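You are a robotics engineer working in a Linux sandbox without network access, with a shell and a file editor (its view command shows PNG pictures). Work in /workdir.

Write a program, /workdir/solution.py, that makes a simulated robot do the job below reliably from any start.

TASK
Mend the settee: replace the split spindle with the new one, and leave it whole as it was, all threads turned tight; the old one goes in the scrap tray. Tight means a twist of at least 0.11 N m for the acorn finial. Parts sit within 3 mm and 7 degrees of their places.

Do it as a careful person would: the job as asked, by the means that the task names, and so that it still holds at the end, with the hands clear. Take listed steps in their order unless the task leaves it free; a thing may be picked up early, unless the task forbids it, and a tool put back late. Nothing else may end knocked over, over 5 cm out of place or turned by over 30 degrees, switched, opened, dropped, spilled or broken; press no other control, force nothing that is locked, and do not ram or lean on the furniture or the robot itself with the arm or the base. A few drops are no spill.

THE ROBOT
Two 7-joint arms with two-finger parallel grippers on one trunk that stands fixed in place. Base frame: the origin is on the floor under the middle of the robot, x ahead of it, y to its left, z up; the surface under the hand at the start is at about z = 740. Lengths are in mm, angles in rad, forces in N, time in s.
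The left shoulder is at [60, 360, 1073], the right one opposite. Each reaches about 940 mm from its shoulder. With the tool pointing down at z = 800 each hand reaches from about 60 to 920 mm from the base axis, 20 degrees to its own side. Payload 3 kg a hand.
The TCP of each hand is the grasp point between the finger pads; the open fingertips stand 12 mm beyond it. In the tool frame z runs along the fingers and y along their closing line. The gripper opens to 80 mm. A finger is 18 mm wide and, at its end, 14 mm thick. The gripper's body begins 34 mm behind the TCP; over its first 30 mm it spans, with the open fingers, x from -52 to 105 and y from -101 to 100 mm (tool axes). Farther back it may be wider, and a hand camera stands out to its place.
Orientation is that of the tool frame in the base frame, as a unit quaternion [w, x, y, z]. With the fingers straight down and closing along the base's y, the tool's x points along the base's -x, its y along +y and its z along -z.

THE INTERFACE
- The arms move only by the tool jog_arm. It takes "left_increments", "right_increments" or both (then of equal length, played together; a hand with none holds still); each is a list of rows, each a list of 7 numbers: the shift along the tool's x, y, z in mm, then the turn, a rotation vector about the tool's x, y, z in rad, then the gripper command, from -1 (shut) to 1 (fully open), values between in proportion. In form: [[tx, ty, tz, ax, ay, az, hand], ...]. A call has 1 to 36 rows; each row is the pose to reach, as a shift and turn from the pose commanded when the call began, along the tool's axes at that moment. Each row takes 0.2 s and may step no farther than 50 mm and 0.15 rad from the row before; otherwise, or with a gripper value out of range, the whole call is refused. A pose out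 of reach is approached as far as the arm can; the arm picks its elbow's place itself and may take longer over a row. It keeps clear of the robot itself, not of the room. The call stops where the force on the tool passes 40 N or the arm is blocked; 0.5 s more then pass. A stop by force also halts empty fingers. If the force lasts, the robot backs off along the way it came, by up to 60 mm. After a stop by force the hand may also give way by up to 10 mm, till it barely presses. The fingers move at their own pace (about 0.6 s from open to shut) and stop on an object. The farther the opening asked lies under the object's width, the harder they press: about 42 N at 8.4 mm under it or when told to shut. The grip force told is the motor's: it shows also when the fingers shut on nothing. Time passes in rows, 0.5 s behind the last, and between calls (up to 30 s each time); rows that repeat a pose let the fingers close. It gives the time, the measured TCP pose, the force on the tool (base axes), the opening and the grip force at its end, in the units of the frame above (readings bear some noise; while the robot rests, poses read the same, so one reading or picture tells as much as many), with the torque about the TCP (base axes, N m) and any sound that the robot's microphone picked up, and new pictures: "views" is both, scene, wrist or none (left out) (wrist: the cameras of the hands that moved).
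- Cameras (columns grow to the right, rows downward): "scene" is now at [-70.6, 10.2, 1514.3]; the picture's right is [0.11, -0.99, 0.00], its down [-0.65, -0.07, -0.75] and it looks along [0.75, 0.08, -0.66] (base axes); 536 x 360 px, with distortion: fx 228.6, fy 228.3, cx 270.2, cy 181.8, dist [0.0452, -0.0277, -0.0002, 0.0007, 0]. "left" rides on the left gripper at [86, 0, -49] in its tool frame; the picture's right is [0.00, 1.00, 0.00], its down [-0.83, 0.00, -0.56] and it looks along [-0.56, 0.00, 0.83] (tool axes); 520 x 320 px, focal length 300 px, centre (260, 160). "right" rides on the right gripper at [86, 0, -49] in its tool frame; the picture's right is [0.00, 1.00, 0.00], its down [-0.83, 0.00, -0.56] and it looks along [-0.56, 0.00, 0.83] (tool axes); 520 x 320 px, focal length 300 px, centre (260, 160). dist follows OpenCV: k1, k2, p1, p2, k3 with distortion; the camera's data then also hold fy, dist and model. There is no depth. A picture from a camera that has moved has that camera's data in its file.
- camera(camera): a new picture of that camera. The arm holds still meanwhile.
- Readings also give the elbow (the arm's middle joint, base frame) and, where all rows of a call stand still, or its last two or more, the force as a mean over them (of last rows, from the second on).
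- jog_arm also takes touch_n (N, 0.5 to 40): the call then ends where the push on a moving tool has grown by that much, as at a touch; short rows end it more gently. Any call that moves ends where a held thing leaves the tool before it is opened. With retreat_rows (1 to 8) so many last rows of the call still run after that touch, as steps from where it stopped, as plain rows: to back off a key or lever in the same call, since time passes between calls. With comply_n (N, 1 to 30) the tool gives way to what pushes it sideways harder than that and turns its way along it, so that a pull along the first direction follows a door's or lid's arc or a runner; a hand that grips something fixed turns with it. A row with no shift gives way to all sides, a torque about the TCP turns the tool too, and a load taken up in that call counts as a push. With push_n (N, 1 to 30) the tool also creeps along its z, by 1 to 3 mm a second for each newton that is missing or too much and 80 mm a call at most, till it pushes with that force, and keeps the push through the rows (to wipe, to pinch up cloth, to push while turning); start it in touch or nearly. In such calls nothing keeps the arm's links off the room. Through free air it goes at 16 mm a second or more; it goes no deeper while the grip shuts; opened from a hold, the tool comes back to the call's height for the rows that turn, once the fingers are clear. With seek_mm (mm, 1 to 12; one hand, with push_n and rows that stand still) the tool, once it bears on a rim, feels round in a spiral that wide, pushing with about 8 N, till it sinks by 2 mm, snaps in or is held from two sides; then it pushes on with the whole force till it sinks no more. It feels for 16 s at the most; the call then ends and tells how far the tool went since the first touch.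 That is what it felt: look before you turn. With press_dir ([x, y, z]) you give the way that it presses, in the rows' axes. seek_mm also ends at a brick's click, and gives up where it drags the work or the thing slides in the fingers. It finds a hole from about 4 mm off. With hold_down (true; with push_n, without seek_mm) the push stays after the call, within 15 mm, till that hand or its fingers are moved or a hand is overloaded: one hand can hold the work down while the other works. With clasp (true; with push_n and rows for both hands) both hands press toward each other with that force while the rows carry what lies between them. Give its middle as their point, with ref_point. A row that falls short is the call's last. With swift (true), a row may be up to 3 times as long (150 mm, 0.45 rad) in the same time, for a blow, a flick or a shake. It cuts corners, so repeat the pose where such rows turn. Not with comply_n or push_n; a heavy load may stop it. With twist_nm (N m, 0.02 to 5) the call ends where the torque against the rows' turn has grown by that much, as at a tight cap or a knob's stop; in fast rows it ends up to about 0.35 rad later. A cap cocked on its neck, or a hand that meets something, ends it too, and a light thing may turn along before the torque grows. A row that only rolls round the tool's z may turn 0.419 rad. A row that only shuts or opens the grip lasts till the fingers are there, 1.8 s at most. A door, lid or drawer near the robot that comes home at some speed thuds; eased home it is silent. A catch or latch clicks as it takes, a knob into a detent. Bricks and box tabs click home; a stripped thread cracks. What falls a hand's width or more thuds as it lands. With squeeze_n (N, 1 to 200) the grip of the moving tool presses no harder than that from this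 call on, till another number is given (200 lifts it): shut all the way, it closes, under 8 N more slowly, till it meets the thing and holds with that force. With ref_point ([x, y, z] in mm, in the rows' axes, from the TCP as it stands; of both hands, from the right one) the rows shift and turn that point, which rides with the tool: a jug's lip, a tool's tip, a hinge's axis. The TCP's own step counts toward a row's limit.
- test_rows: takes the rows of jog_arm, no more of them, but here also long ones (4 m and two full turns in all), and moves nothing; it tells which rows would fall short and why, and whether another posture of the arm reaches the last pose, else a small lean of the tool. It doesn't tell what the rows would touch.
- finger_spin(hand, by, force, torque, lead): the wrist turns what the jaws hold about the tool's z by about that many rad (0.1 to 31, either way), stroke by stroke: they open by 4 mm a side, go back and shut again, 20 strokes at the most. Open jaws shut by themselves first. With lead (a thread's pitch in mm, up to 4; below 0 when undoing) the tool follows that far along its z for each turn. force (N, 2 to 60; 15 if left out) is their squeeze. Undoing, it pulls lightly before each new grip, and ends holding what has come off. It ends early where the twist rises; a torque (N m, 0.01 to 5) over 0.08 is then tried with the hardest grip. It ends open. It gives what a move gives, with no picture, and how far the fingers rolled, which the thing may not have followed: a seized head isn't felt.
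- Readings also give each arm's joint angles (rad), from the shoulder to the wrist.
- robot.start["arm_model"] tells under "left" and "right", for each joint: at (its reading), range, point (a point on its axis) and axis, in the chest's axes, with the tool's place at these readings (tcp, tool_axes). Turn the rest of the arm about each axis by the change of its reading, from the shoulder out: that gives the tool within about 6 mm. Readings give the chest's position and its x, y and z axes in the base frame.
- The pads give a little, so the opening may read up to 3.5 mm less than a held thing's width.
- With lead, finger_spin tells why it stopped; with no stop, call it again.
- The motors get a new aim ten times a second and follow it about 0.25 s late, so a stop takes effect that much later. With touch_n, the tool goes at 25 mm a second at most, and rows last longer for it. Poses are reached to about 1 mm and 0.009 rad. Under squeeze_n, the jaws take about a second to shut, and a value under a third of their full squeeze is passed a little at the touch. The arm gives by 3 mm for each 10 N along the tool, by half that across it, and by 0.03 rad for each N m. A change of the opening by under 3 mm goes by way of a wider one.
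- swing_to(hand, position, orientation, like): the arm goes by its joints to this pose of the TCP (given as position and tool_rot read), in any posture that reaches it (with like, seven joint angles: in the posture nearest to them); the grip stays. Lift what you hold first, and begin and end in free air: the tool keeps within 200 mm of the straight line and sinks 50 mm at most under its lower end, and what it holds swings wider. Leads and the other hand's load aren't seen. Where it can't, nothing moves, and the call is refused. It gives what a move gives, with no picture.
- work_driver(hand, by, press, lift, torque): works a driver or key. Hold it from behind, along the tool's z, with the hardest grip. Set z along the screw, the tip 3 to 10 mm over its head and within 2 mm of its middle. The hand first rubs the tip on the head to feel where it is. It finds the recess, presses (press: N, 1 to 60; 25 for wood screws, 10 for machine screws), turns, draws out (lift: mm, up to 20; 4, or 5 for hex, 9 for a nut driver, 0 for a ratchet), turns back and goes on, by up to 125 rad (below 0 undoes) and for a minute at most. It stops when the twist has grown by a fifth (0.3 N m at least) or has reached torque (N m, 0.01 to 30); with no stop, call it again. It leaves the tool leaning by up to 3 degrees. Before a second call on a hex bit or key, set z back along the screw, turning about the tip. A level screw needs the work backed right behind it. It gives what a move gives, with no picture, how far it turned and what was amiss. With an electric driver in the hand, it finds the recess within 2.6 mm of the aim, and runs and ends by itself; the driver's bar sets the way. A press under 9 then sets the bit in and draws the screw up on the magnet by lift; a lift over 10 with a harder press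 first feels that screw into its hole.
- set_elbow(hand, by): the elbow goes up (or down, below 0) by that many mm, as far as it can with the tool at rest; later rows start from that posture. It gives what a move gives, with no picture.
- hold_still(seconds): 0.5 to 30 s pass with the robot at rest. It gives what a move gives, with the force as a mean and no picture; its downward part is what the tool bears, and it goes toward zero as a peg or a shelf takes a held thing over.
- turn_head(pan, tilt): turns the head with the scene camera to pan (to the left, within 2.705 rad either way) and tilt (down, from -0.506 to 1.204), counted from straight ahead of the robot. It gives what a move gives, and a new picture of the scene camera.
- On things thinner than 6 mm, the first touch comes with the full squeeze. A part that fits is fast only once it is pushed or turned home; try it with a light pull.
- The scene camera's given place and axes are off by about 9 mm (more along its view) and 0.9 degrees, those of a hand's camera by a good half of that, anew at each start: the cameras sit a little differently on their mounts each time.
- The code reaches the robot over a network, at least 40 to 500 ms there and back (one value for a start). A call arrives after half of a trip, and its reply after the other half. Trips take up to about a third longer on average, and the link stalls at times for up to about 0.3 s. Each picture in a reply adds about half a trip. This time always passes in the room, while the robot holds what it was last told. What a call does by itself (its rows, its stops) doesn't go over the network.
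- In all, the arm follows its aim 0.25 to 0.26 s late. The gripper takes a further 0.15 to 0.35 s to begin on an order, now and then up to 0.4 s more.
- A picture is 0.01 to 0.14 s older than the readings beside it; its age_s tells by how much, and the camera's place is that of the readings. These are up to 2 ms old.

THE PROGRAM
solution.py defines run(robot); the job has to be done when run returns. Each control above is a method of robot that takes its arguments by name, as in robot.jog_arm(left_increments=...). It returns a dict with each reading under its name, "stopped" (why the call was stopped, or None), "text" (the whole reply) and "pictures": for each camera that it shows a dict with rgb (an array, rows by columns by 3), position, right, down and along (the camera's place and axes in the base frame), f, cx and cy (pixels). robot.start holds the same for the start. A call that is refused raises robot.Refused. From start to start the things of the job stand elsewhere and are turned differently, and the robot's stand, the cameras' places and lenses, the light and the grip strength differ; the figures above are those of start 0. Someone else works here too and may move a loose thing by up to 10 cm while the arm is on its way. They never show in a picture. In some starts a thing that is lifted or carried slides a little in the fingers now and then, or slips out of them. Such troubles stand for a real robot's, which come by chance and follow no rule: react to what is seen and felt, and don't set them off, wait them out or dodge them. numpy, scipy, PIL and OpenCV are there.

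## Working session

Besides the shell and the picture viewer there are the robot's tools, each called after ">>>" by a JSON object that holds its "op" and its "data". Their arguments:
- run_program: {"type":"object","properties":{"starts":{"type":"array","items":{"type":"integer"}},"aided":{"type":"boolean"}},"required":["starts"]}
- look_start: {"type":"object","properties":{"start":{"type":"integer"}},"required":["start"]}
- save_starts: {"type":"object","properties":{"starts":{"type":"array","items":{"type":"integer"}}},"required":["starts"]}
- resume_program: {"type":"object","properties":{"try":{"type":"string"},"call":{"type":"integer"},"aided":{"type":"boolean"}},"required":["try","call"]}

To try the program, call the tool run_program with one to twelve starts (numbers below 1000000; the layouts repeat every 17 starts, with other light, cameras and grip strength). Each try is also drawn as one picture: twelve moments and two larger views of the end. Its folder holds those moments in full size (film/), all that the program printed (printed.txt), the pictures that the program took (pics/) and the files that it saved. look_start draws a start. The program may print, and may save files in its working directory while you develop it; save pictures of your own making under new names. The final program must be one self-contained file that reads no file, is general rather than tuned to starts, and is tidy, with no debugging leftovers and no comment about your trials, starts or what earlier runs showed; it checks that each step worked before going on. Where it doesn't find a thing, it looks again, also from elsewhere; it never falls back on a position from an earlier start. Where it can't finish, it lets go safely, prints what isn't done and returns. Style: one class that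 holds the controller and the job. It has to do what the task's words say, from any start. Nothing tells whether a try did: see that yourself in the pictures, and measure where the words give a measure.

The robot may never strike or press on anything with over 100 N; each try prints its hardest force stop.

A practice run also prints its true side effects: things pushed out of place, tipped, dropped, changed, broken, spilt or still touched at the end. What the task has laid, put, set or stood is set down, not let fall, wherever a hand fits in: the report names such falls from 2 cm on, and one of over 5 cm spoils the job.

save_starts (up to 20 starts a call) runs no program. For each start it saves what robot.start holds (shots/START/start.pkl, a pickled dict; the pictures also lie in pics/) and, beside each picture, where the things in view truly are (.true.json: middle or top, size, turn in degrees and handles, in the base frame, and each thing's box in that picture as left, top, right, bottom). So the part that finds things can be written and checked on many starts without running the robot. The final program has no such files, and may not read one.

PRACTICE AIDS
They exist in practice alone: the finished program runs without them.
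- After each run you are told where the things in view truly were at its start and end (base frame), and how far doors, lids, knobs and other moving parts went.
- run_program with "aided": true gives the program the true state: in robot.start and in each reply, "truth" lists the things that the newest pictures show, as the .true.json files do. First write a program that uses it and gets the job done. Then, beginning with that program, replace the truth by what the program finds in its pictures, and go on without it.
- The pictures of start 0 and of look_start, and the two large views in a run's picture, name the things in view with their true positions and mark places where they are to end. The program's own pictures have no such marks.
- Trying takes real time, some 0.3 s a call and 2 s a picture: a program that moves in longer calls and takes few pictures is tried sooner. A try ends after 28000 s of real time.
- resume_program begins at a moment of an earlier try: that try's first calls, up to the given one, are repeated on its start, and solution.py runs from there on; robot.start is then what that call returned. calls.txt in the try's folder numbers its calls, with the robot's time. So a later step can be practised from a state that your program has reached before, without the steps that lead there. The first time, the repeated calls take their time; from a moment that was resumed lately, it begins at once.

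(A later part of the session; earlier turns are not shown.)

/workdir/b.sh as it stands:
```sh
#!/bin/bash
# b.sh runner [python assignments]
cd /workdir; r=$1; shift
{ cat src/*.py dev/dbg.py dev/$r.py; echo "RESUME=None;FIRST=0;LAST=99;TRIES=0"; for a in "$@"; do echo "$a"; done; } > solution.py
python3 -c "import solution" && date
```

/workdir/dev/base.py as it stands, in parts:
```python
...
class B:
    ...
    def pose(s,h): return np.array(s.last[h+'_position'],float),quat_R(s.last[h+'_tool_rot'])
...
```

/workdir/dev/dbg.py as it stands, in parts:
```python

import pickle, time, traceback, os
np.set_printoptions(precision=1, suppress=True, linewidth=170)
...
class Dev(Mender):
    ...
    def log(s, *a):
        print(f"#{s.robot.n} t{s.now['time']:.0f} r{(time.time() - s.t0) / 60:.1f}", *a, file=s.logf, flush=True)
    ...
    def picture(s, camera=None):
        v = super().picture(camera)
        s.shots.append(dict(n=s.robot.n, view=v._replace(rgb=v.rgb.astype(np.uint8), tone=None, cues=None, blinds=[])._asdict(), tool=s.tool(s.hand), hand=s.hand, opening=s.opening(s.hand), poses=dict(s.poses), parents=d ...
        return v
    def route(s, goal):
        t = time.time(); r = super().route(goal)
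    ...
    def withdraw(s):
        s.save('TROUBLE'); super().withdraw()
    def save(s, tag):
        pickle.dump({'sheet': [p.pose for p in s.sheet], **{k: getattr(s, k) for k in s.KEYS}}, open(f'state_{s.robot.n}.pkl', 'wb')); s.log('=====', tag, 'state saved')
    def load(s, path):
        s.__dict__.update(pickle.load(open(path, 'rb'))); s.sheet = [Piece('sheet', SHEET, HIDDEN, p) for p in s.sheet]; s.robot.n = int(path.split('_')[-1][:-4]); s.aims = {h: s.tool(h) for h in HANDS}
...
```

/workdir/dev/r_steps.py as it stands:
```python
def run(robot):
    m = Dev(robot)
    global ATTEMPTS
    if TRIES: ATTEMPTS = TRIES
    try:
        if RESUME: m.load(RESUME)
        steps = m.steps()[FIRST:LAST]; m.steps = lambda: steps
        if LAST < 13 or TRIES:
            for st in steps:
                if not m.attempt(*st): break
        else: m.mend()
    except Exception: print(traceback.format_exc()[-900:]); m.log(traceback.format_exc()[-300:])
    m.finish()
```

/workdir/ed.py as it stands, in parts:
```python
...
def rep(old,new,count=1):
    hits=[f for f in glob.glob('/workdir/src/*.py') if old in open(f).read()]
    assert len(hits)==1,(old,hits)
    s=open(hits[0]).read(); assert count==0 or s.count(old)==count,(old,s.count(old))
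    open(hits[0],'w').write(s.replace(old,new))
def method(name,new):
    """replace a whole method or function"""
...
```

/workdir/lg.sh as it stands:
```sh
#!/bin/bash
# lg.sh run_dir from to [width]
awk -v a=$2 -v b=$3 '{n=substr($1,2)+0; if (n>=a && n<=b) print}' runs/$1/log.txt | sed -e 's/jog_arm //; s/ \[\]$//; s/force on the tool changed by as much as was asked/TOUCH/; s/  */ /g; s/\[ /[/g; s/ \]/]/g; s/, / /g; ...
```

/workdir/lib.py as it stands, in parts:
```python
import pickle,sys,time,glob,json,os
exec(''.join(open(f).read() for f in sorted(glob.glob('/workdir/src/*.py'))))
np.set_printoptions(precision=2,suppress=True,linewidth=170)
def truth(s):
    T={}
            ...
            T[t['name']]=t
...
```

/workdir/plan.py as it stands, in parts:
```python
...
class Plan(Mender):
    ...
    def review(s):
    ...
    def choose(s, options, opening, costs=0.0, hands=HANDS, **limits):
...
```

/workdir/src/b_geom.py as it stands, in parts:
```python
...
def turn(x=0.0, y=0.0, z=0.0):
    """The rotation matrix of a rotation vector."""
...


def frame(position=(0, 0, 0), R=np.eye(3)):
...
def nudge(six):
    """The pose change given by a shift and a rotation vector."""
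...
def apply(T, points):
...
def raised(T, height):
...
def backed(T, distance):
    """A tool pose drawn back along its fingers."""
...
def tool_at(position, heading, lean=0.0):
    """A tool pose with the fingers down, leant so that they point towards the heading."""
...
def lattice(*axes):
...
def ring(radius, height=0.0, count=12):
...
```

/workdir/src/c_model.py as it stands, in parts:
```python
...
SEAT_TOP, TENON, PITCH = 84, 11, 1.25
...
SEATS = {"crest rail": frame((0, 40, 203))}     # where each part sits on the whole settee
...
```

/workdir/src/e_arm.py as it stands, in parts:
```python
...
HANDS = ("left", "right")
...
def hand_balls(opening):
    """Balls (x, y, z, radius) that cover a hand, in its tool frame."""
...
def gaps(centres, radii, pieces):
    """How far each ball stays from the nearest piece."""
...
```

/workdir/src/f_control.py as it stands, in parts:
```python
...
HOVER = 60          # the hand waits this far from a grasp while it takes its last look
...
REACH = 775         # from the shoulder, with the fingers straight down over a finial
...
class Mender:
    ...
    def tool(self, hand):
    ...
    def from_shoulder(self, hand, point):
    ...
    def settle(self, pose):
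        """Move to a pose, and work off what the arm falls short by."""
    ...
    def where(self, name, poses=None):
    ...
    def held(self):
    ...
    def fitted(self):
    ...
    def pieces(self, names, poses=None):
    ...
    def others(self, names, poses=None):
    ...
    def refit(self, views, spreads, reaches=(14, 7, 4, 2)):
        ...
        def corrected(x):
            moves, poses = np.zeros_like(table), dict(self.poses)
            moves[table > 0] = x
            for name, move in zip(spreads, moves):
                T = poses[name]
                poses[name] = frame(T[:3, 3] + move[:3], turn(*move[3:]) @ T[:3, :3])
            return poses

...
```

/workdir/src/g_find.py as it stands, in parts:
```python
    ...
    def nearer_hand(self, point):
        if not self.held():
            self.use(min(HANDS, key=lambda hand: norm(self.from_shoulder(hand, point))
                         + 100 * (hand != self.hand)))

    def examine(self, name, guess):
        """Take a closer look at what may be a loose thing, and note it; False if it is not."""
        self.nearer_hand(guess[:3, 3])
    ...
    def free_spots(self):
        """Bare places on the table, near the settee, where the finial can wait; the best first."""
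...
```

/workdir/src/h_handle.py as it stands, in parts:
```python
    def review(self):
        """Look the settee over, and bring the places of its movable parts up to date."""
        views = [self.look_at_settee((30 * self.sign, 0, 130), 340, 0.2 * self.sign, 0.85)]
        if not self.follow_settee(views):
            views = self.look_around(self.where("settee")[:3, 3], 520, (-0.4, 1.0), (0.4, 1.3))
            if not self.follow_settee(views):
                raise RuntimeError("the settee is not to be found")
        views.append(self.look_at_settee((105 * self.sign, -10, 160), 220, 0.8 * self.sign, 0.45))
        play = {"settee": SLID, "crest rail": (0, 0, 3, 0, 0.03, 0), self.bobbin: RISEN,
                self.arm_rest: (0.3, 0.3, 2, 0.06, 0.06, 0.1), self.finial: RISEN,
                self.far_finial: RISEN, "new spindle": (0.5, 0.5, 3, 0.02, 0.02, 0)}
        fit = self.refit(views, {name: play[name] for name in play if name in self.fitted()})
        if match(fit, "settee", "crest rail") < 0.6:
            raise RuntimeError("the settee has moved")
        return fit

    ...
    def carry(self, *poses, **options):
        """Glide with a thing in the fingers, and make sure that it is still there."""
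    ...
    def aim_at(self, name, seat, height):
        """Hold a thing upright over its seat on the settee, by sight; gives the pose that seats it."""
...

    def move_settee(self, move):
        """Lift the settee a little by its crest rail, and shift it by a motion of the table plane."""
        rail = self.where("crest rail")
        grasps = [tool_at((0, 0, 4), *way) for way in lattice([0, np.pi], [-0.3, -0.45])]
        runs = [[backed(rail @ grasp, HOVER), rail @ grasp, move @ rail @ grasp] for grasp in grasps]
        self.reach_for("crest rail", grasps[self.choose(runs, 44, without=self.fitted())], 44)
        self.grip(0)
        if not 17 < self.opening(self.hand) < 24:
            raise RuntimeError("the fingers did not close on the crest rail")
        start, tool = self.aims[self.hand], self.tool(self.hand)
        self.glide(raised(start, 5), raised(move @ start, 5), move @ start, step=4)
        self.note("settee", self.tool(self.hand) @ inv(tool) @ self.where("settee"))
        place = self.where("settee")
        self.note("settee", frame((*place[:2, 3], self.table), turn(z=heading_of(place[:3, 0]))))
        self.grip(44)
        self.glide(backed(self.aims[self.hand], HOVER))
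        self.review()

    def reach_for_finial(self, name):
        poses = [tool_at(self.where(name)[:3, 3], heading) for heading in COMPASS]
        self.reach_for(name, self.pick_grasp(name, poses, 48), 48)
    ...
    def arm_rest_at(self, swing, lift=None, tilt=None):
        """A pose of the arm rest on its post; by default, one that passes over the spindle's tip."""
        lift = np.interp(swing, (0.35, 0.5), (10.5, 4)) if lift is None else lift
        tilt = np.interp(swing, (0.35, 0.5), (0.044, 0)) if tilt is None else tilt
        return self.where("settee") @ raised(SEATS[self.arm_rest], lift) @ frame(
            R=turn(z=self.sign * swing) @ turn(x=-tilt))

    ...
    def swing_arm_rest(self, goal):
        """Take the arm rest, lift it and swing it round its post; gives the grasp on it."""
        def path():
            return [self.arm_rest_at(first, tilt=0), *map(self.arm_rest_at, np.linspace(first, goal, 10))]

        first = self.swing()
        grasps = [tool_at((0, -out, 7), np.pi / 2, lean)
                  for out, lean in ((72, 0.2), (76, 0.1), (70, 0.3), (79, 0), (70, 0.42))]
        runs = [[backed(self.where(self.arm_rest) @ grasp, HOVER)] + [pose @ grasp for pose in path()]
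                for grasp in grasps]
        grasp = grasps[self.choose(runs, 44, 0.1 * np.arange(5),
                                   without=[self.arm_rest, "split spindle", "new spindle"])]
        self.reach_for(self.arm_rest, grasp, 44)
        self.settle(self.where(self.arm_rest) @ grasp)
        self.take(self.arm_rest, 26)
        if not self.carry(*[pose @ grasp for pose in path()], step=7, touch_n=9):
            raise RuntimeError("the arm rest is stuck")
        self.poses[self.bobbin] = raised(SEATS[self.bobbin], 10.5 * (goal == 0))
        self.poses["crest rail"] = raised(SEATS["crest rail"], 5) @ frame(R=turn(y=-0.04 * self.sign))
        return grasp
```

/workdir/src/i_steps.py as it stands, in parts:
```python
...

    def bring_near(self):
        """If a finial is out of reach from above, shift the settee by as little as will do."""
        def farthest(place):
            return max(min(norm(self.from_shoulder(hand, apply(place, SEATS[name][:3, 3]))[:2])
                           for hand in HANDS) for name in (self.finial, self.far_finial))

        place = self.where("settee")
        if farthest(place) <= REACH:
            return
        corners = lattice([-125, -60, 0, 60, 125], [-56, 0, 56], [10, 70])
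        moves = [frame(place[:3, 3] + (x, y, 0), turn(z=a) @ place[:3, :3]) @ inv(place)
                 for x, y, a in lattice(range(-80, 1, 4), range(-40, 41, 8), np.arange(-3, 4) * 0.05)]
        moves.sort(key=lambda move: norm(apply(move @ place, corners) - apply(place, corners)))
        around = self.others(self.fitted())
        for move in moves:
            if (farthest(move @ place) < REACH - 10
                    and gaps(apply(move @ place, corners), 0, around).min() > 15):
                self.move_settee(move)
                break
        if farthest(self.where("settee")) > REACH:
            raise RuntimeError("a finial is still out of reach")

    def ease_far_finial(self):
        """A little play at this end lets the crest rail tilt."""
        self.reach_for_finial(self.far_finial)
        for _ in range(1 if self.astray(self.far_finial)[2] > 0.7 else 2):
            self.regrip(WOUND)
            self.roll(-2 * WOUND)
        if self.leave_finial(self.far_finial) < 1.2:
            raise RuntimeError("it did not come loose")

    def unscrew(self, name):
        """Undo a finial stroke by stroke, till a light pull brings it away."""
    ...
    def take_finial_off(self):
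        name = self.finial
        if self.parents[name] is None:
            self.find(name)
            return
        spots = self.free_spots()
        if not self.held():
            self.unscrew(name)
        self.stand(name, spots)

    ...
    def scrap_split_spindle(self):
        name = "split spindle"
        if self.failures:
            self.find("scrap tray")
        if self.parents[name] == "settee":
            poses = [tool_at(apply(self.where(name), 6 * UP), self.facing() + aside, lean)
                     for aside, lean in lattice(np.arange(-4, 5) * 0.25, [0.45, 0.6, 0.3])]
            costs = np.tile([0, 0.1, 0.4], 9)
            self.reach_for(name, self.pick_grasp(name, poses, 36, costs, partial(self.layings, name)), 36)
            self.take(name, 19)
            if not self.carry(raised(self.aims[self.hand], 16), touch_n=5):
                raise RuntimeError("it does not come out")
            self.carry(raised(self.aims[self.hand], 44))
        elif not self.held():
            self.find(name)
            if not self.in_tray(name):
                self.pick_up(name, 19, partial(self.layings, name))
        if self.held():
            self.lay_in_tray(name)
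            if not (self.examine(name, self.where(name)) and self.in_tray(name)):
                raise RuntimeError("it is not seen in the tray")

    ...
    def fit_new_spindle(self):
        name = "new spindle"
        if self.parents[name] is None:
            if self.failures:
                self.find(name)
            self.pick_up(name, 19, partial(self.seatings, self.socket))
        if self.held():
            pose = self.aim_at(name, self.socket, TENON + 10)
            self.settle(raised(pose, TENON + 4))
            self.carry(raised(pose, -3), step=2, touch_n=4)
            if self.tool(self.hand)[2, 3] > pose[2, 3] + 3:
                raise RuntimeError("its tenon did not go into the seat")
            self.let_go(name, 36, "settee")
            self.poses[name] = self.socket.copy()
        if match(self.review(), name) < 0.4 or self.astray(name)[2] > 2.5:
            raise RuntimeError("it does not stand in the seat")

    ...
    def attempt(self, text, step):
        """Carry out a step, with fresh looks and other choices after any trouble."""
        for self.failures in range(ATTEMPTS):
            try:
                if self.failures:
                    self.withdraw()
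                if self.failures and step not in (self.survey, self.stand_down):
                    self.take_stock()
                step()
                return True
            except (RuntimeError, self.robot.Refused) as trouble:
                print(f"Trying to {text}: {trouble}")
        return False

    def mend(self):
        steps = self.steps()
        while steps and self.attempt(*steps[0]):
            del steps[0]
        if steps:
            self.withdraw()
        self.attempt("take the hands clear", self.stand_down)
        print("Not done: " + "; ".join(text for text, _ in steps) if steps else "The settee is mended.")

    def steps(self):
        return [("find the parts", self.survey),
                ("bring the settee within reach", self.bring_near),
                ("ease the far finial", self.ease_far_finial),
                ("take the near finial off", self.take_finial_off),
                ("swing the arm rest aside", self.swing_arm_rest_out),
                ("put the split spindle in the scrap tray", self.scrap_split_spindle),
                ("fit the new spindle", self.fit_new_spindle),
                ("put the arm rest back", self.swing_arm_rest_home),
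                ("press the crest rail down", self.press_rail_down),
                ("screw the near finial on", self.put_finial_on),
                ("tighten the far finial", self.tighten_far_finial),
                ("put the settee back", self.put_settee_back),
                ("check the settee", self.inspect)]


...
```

```bash
cd /workdir; ./lg.sh 023_start0 34 75 200; python3 - <<'E'
from lib import *
S=pickle.load(open('runs/023_start5/shots.pkl','rb'))
for s in S:
    if s['n'] in (145,157,159,174,178,184):
        t=[t for t in s['truth'] if t['name']=='spindle']
        print(s['n'],[{k:v for k,v in x.items() if k not in('box','name')} for x in t])
        print('  tool',s['tool'][:3,3],[ (x['centre'],x['yaw']) for x in s['truth'] if x['name']=='settee seat'])
        for x in t: print('   in hand',apply(inv(s['tool']),x['centre']), s['poses']['new spindle'][:3,3])
E
```

```text
#35 t74 r1.4 search 2v blue 0.0s [(0.78 [638.0 329.0 773.0])]
#35 t74 r1.4 search 2v blue 0.0s [(0.7 [647.0 326.0 748.0])]
#35 t74 r1.4 refit 2v 0.2s settee 0.95 | new spindle [642.9 327.2 772.5] m0.95/117
#35 t74 r1.4 refit 2v 0.2s settee 0.95 | new spindle [644.5 323.6 749.1] r[4.8 89.9 -4.8] m0.10/172
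#35 t74 r1.4 ===== find the parts state saved
#36 t76 r1.4 route 2 legs 0.1s
#39 t80 r1.5 refit 1v 0.3s settee 0.98 | settee [682.7 83. 738.9] r[0. 0. -59.3] m0.94/90
#44 t87 r1.6 left [716.4 104.0 946.3] F [-0.4 -0.4 -0.5] T [-0.02 -0.05 0.02] op 44.0 w-0.22 
#45 t88 r1.6 left [716.4 104.0 945.9] F [0.2 1.2 -0.8] T [-0.02 -0.01 -0.02] op 21.7 w-0.22 
#46 t92 r1.8 left [700.9 89.9 948.0] F [2.8 -0.4 0.5] T [0.09 0.03 0.11] op 21.7 w-0.13 
#50 t99 r1.9 refit 1v 0.3s settee 0.97 | settee [669.3 74.5 738.9] r[0. 0. -67.5] m0.97/337
#52 t101 r2.0 refit 2v 0.7s settee 0.94 | settee [669.3 74.8 738.9] r[0. 0. -67.5] m0.93/799 | crest rail d[0. 0. 0.1] r[0. -0. -0.] m0.96/286 | right bobbin d[0. 0. 0.4] r[0. 0. -0.] m0.95/88 | right
#52 t101 r2.0 ===== bring the settee within reach state saved
#55 t108 r2.1 refit 1v 0.4s settee 0.97 | settee [668.6 75.3 738.9] r[0. 0. -67.7] m0.95/135
#60 t114 r2.1 left [665.0 188.4 972.1] F [0.6 0.3 -0.3] T [0.02 -0.02 0.01] op 47.6 w0.11 
#61 t118 r2.2 left [665.8 187.9 972.8] F [-0.5 -2.0 -0.1] T [-0.02 -0.03 -0.04] op 26.9 w2.46 
#62 t121 r2.8 left [665.2 189.0 973.8] F [0.1 -0.1 0.3] T [0.03 0.05 0.01] op 26.9 w-2.45 
#63 t126 r2.9 left [665.7 188.5 974.1] F [-0.1 0.0 -0.5] T [0.01 -0.03 -0.03] op 26.9 w2.37 
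#64 t129 r3.5 left [665.5 188.0 975.2] F [-0.4 -0.1 0.4] T [-0.04 0.03 0.02] op 26.9 w-2.55 
#68 t133 r3.7 refit 1v 0.4s settee 0.20 | settee [681.1 77.8 738.9] r[0. 0. -61.9] m0.20/335
#68 t133 r3.7 search 1v blue 0.1s [(1.38 [681.0 82.0 739.0])]
#68 t133 r3.7 refit 1v 0.3s settee 0.97 | settee [690. 78.8 738.9] r[0. 0. -57.] m0.96/410
#68 t133 r3.7 refit 1v 0.3s settee 0.97 | left finial d[0. 0. 2.3] m0.92/59
#68 t133 r3.7 ===== ease the far finial state saved
#72 t140 r3.8 ===== TROUBLE state saved
#74 t145 r3.8 left [537.4 -44.3 1173.1] F [0.0 0.2 0.0] T [0.0 0.0 0.02] op 48.2 w-1.23 
145 [{'centre': [517.0, 102.0, 847.0], 'size': [19.0, 19.0, 68.0], 'yaw': -76.0, 'tilt': 0, 'foot_top_z': [813.0, 881.0]}, {'centre': [626.0, 168.0, 774.0], 'size': [19.0, 19.0, 68.0], 'yaw': 12.0, 'tilt': 0, 'foot_top_z': [740.0, 808.0]}]
  tool [637.6 200.2 829.4] [([581.0, 9.0, 851.0], -76.0)]
   in hand [-122.7   -73.61   63.44] [625.07 168.3  773.84]
   in hand [ 3.24  1.9  65.01] [625.07 168.3  773.84]
157 [{'centre': [517.0, 102.0, 847.0], 'size': [19.0, 19.0, 68.0], 'yaw': -76.0, 'tilt': 0, 'foot_top_z': [813.0, 881.0]}, {'centre': [568.0, -104.0, 906.0], 'size': [19.0, 19.0, 68.0], 'yaw': 125.0, 'tilt': 1, 'foot_top_z': [872.0, 940.0]}]
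  tool [ 568.4 -103.6  911.2] [([581.0, 9.0, 851.0], -76.0)]
   in hand [ 75.17 206.7   25.71] [3.35 0.   4.08]
   in hand [ 3.26 -0.38  4.07] [3.35 0.   4.08]
159 [{'centre': [517.0, 102.0, 847.0], 'size': [19.0, 19.0, 68.0], 'yaw': -76.0, 'tilt': 0, 'foot_top_z': [813.0, 881.0]}, {'centre': [567.0, -102.0, 868.0], 'size': [19.0, 19.0, 68.0], 'yaw': 125.0, 'tilt': 2, 'foot_top_z': [834.0, 902.0]}]
  tool [ 567.1 -102.4  873. ] [([581.0, 9.0, 851.0], -76.0)]
   in hand [ 52.43 205.43  -4.11] [4.21 0.   4.82]
   in hand [2.84 0.41 4.11] [4.21 0.   4.82]
174 [{'centre': [517.0, 102.0, 847.0], 'size': [19.0, 19.0, 68.0], 'yaw': -76.0, 'tilt': 0, 'foot_top_z': [813.0, 881.0]}, {'centre': [566.0, -103.0, 907.0], 'size': [19.0, 19.0, 68.0], 'yaw': 125.0, 'tilt': 2, 'foot_top_z': [873.0, 941.0]}]
  tool [ 566.3 -102.9  912.2] [([581.0, 9.0, 851.0], -76.0)]
   in hand [ 73.83 205.93  28.44] [4.13 0.   4.57]
   in hand [ 3.1  -0.07  4.18] [4.13 0.   4.57]
178 [{'centre': [517.0, 102.0, 847.0], 'size': [19.0, 19.0, 68.0], 'yaw': -76.0, 'tilt': 0, 'foot_top_z': [813.0, 881.0]}, {'centre': [567.0, -103.0, 868.0], 'size': [19.0, 19.0, 68.0], 'yaw': 125.0, 'tilt': 2, 'foot_top_z': [833.0, 902.0]}]
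  tool [ 567.4 -102.8  873. ] [([581.0, 9.0, 851.0], -76.0)]
   in hand [ 53.62 205.6   -3.63] [4.77 0.   4.06]
   in hand [ 3.07 -0.2   3.97] [4.77 0.   4.06]
184 [{'centre': [517.0, 102.0, 847.0], 'size': [19.0, 19.0, 68.0], 'yaw': -77.0, 'tilt': 0, 'foot_top_z': [813.0, 881.0]}, {'centre': [566.0, -103.0, 847.0], 'size': [19.0, 19.0, 68.0], 'yaw': 125.0, 'tilt': 0, 'foot_top_z': [813.0, 881.0]}]
  tool [ 465.9  -77.  1086.2] [([580.0, 9.0, 851.0], -77.0)]
   in hand [-91.32 140.56 252.53] [105. -40. 107.]
   in hand [-48.58 -65.77 247.44] [105. -40. 107.]
```

```bash
cd /workdir; python3 - <<'E'
from ed import *
rep("""        lift = np.interp(swing, (0.35, 0.5), (10.5, 4)) if lift is None else lift
        tilt = np.interp(swing, (0.35, 0.5), (0.044, 0)) if tilt is None else tilt
""","""        lift = np.interp(swing, (0.6, 0.8), (10.5, 4)) if lift is None else lift
        tilt = np.interp(swing, (0.6, 0.8), (0.044, 0)) if tilt is None else tilt
""")
rep("""        grasps = [tool_at((0, -out, 7), np.pi / 2, lean)
                  for out, lean in ((72, 0.2), (76, 0.1), (70, 0.3), (79, 0), (70, 0.42))]
        runs = [[backed(self.where(self.arm_rest) @ grasp, HOVER)] + [pose @ grasp for pose in path()]
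                for grasp in grasps]
        grasp = grasps[self.choose(runs, 44, 0.1 * np.arange(5),
                                   without=[self.arm_rest, "split spindle", "new spindle"])]
""","""        spindles = [name for name in self.fitted() if "spindle" in name]
        grasps = [tool_at((0, -out, 7 + 2 * lean), np.pi / 2, lean) for out, lean in
                  ((72, 0.2), (76, 0.1), (70, 0.3), (79, 0), (70, 0.42), (62, 0.42), (60, 0.55))]
        poses, balls = self.where(self.arm_rest) @ np.array(grasps), hand_balls(44)
        costs = [0.1 * k if gaps(apply(pose, balls[:, :3]), balls[:, 3], self.pieces(spindles)).min() > 1
                 else np.inf for k, pose in enumerate(poses)]
        runs = [[backed(pose, HOVER), *(np.array(path()) @ grasp)] for pose, grasp in zip(poses, grasps)]
        grasp = grasps[self.choose(runs, 44, costs, without=[self.arm_rest, *spindles])]
""")
rep("""                poses[name] = frame(T[:3, 3] + move[:3], turn(*move[3:]) @ T[:3, :3])
""","""                poses[name] = (T @ nudge(move) if self.parents.get(name) == "settee"
                               else frame(T[:3, 3] + move[:3], turn(*move[3:]) @ T[:3, :3]))
""")
rep("(0.3, 0.3, 2, 0.06, 0.06, 0.1)","(0, 0, 2, 0.05, 0, 0.1)")
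method("bring_near",'''
    def bring_near(self, name):
        """If a finial is out of reach from above, shift the settee by as little as will do."""
        def distance(place, finial):
            post = apply(place, SEATS[finial][:3, 3])
            return min(norm(self.from_shoulder(hand, post)[:2]) for hand in HANDS)

        place = self.where("settee")
        if distance(place, name) <= REACH:
            return
        corners = lattice([-125, -60, 0, 60, 125], [-56, 0, 56], [10, 70])
        moves = [frame(place[:3, 3] + (x, y, 0), turn(z=a) @ place[:3, :3]) @ inv(place)
                 for x, y, a in lattice(range(-120, 1, 4), range(-40, 41, 8), np.arange(-3, 4) * 0.05)]
        moves.sort(key=lambda move: norm(apply(move @ place, corners) - apply(place, corners)))
        around = self.others(self.fitted())
        for move in moves:
            if (distance(move @ place, name) < REACH - 15
                    and gaps(apply(move @ place, corners), 0, around).min() > 15):
                self.move_settee(move)
                break
        if distance(self.where("settee"), name) > REACH:
            raise RuntimeError(f"the {name} is still out of reach")
''')
rep('''tilt."""
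        self.reach_for_finial(self.far_finial)
''','''tilt."""
        self.bring_near(self.far_finial)
        self.reach_for_finial(self.far_finial)
''')
rep('''        spots = self.free_spots()
        if not self.held():
            self.unscrew(name)
''','''        if not self.held():
            self.bring_near(name)
        spots = self.free_spots()
        if not self.held():
            self.unscrew(name)
''')
rep('''        self.review()
        self.reach_for_finial(self.far_finial)
''','''        self.review()
        self.bring_near(self.far_finial)
        self.reach_for_finial(self.far_finial)
''')
rep('''                ("bring the settee within reach", self.bring_near),
''','')
rep('''            pose = self.aim_at(name, self.socket, TENON + 10)
            self.settle(raised(pose, TENON + 4))
            self.carry(raised(pose, -3), step=2, touch_n=4)
            if self.tool(self.hand)[2, 3] > pose[2, 3] + 3:
                raise RuntimeError("its tenon did not go into the seat")
''','''            self.feel_in(self.aim_at(name, self.socket, TENON + 10), TENON)
''')
rep('''    def move_settee(self, move):''','''    def feel_in(self, pose, depth):
        """Lower the held thing to a pose; where it meets the rim of its hole, try all round."""
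        for offset in ((0, 0, 0), *ring(2.5, count=6)[[0, 2, 4, 1, 3, 5]]):
            aim = frame(offset) @ pose
            self.settle(raised(aim, depth + 3))
            self.carry(raised(aim, -3), step=2, touch_n=4)
            if self.tool(self.hand)[2, 3] < pose[2, 3] + 3:
                return
            self.carry(raised(self.aims[self.hand], 5))
        raise RuntimeError("it did not go into its hole")

    def move_settee(self, move):''')
rep('''                if self.failures:
                    self.withdraw()
''','')
rep('''                print(f"Trying to {text}: {trouble}")
''','''                print(f"Trying to {text}: {trouble}")
                self.withdraw()
''')
rep('''        if steps:
            self.withdraw()
''','')
E
sed -i 's/if LAST < 13 or TRIES:/if LAST < 12:/' dev/r_steps.py
python3 - <<'E'
s=open('/workdir/dev/dbg.py').read()
s=s.replace("""        return v
    def route""","""        for n in s.held():
            for t in s.robot.truth or []:
                if n.split()[-1] in t['name'] and np.linalg.norm(t['centre'] - s.where(n)[:3, 3]) < 45 and 'arm' not in n:
                    s.log('TRUE in hand', t['name'], apply(inv(s.tool(s.hand)), t['centre']), 'tilt', t.get('tilt'), 'est', s.poses[n][:3, 3], 'tilt', round(float(np.degrees(np.arccos(abs(s.where(n)[2, 2])))), 1))
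        return v
    def route""")
s=s.replace("""        s.save('TROUBLE'); super().withdraw()""","""        s.log('TROUBLE:', repr(sys.exc_info()[1]), [f.name for f in traceback.extract_tb(sys.exc_info()[2])][1:]); s.save('TROUBLE'); super().withdraw()""").replace("traceback, os","traceback, os, sys")
open('/workdir/dev/dbg.py','w').write(s)
E
time (for i in 0 1 2 3 4 5 6 7 8 9 10 11 12 13 14 15 16; do echo $i; done | xargs -P 6 -n 1 python3 plan.py); nproc
```

```text
1 ok 155 37 lllrrrrlllll 19s []
3 ok 155 37 llllrlllllll 20s []
2 ok 156 37 llllrrrrllll 21s []
5 ok 159 37 lllrrlrrllll 24s []
4 ok 159 37 lllrrlrrllll 25s []
0 ok 178 43 lllrrlrlllll 28s []
6 ok 154 37 lrrrrllrrrrr 22s []
7 ok 156 37 llllrlllllll 24s []
8 ok 159 37 llrrrlrrrlll 24s []
9 ok 157 37 llrrrlrrrrrr 23s []
10 ok 176 43 llrrrrrrrlrr 26s []
11 ok 156 37 llrrrlllrrrr 25s []
15 ok 151 37 llrrrrrrrlll 18s []
14 ok 158 37 llrlrllrrrrr 21s []
12 ok 178 43 llllrlllllll 25s []
13 ok 158 37 llrrrlrrrrrr 22s []
16 ok 155 37 lllrrlrrllll 16s []
2
real	1m10.766s
user	2m17.997s
sys	0m1.540s
```

```bash
cd /workdir; ./b.sh r_steps TRIES=3
```

```text
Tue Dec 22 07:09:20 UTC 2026
```

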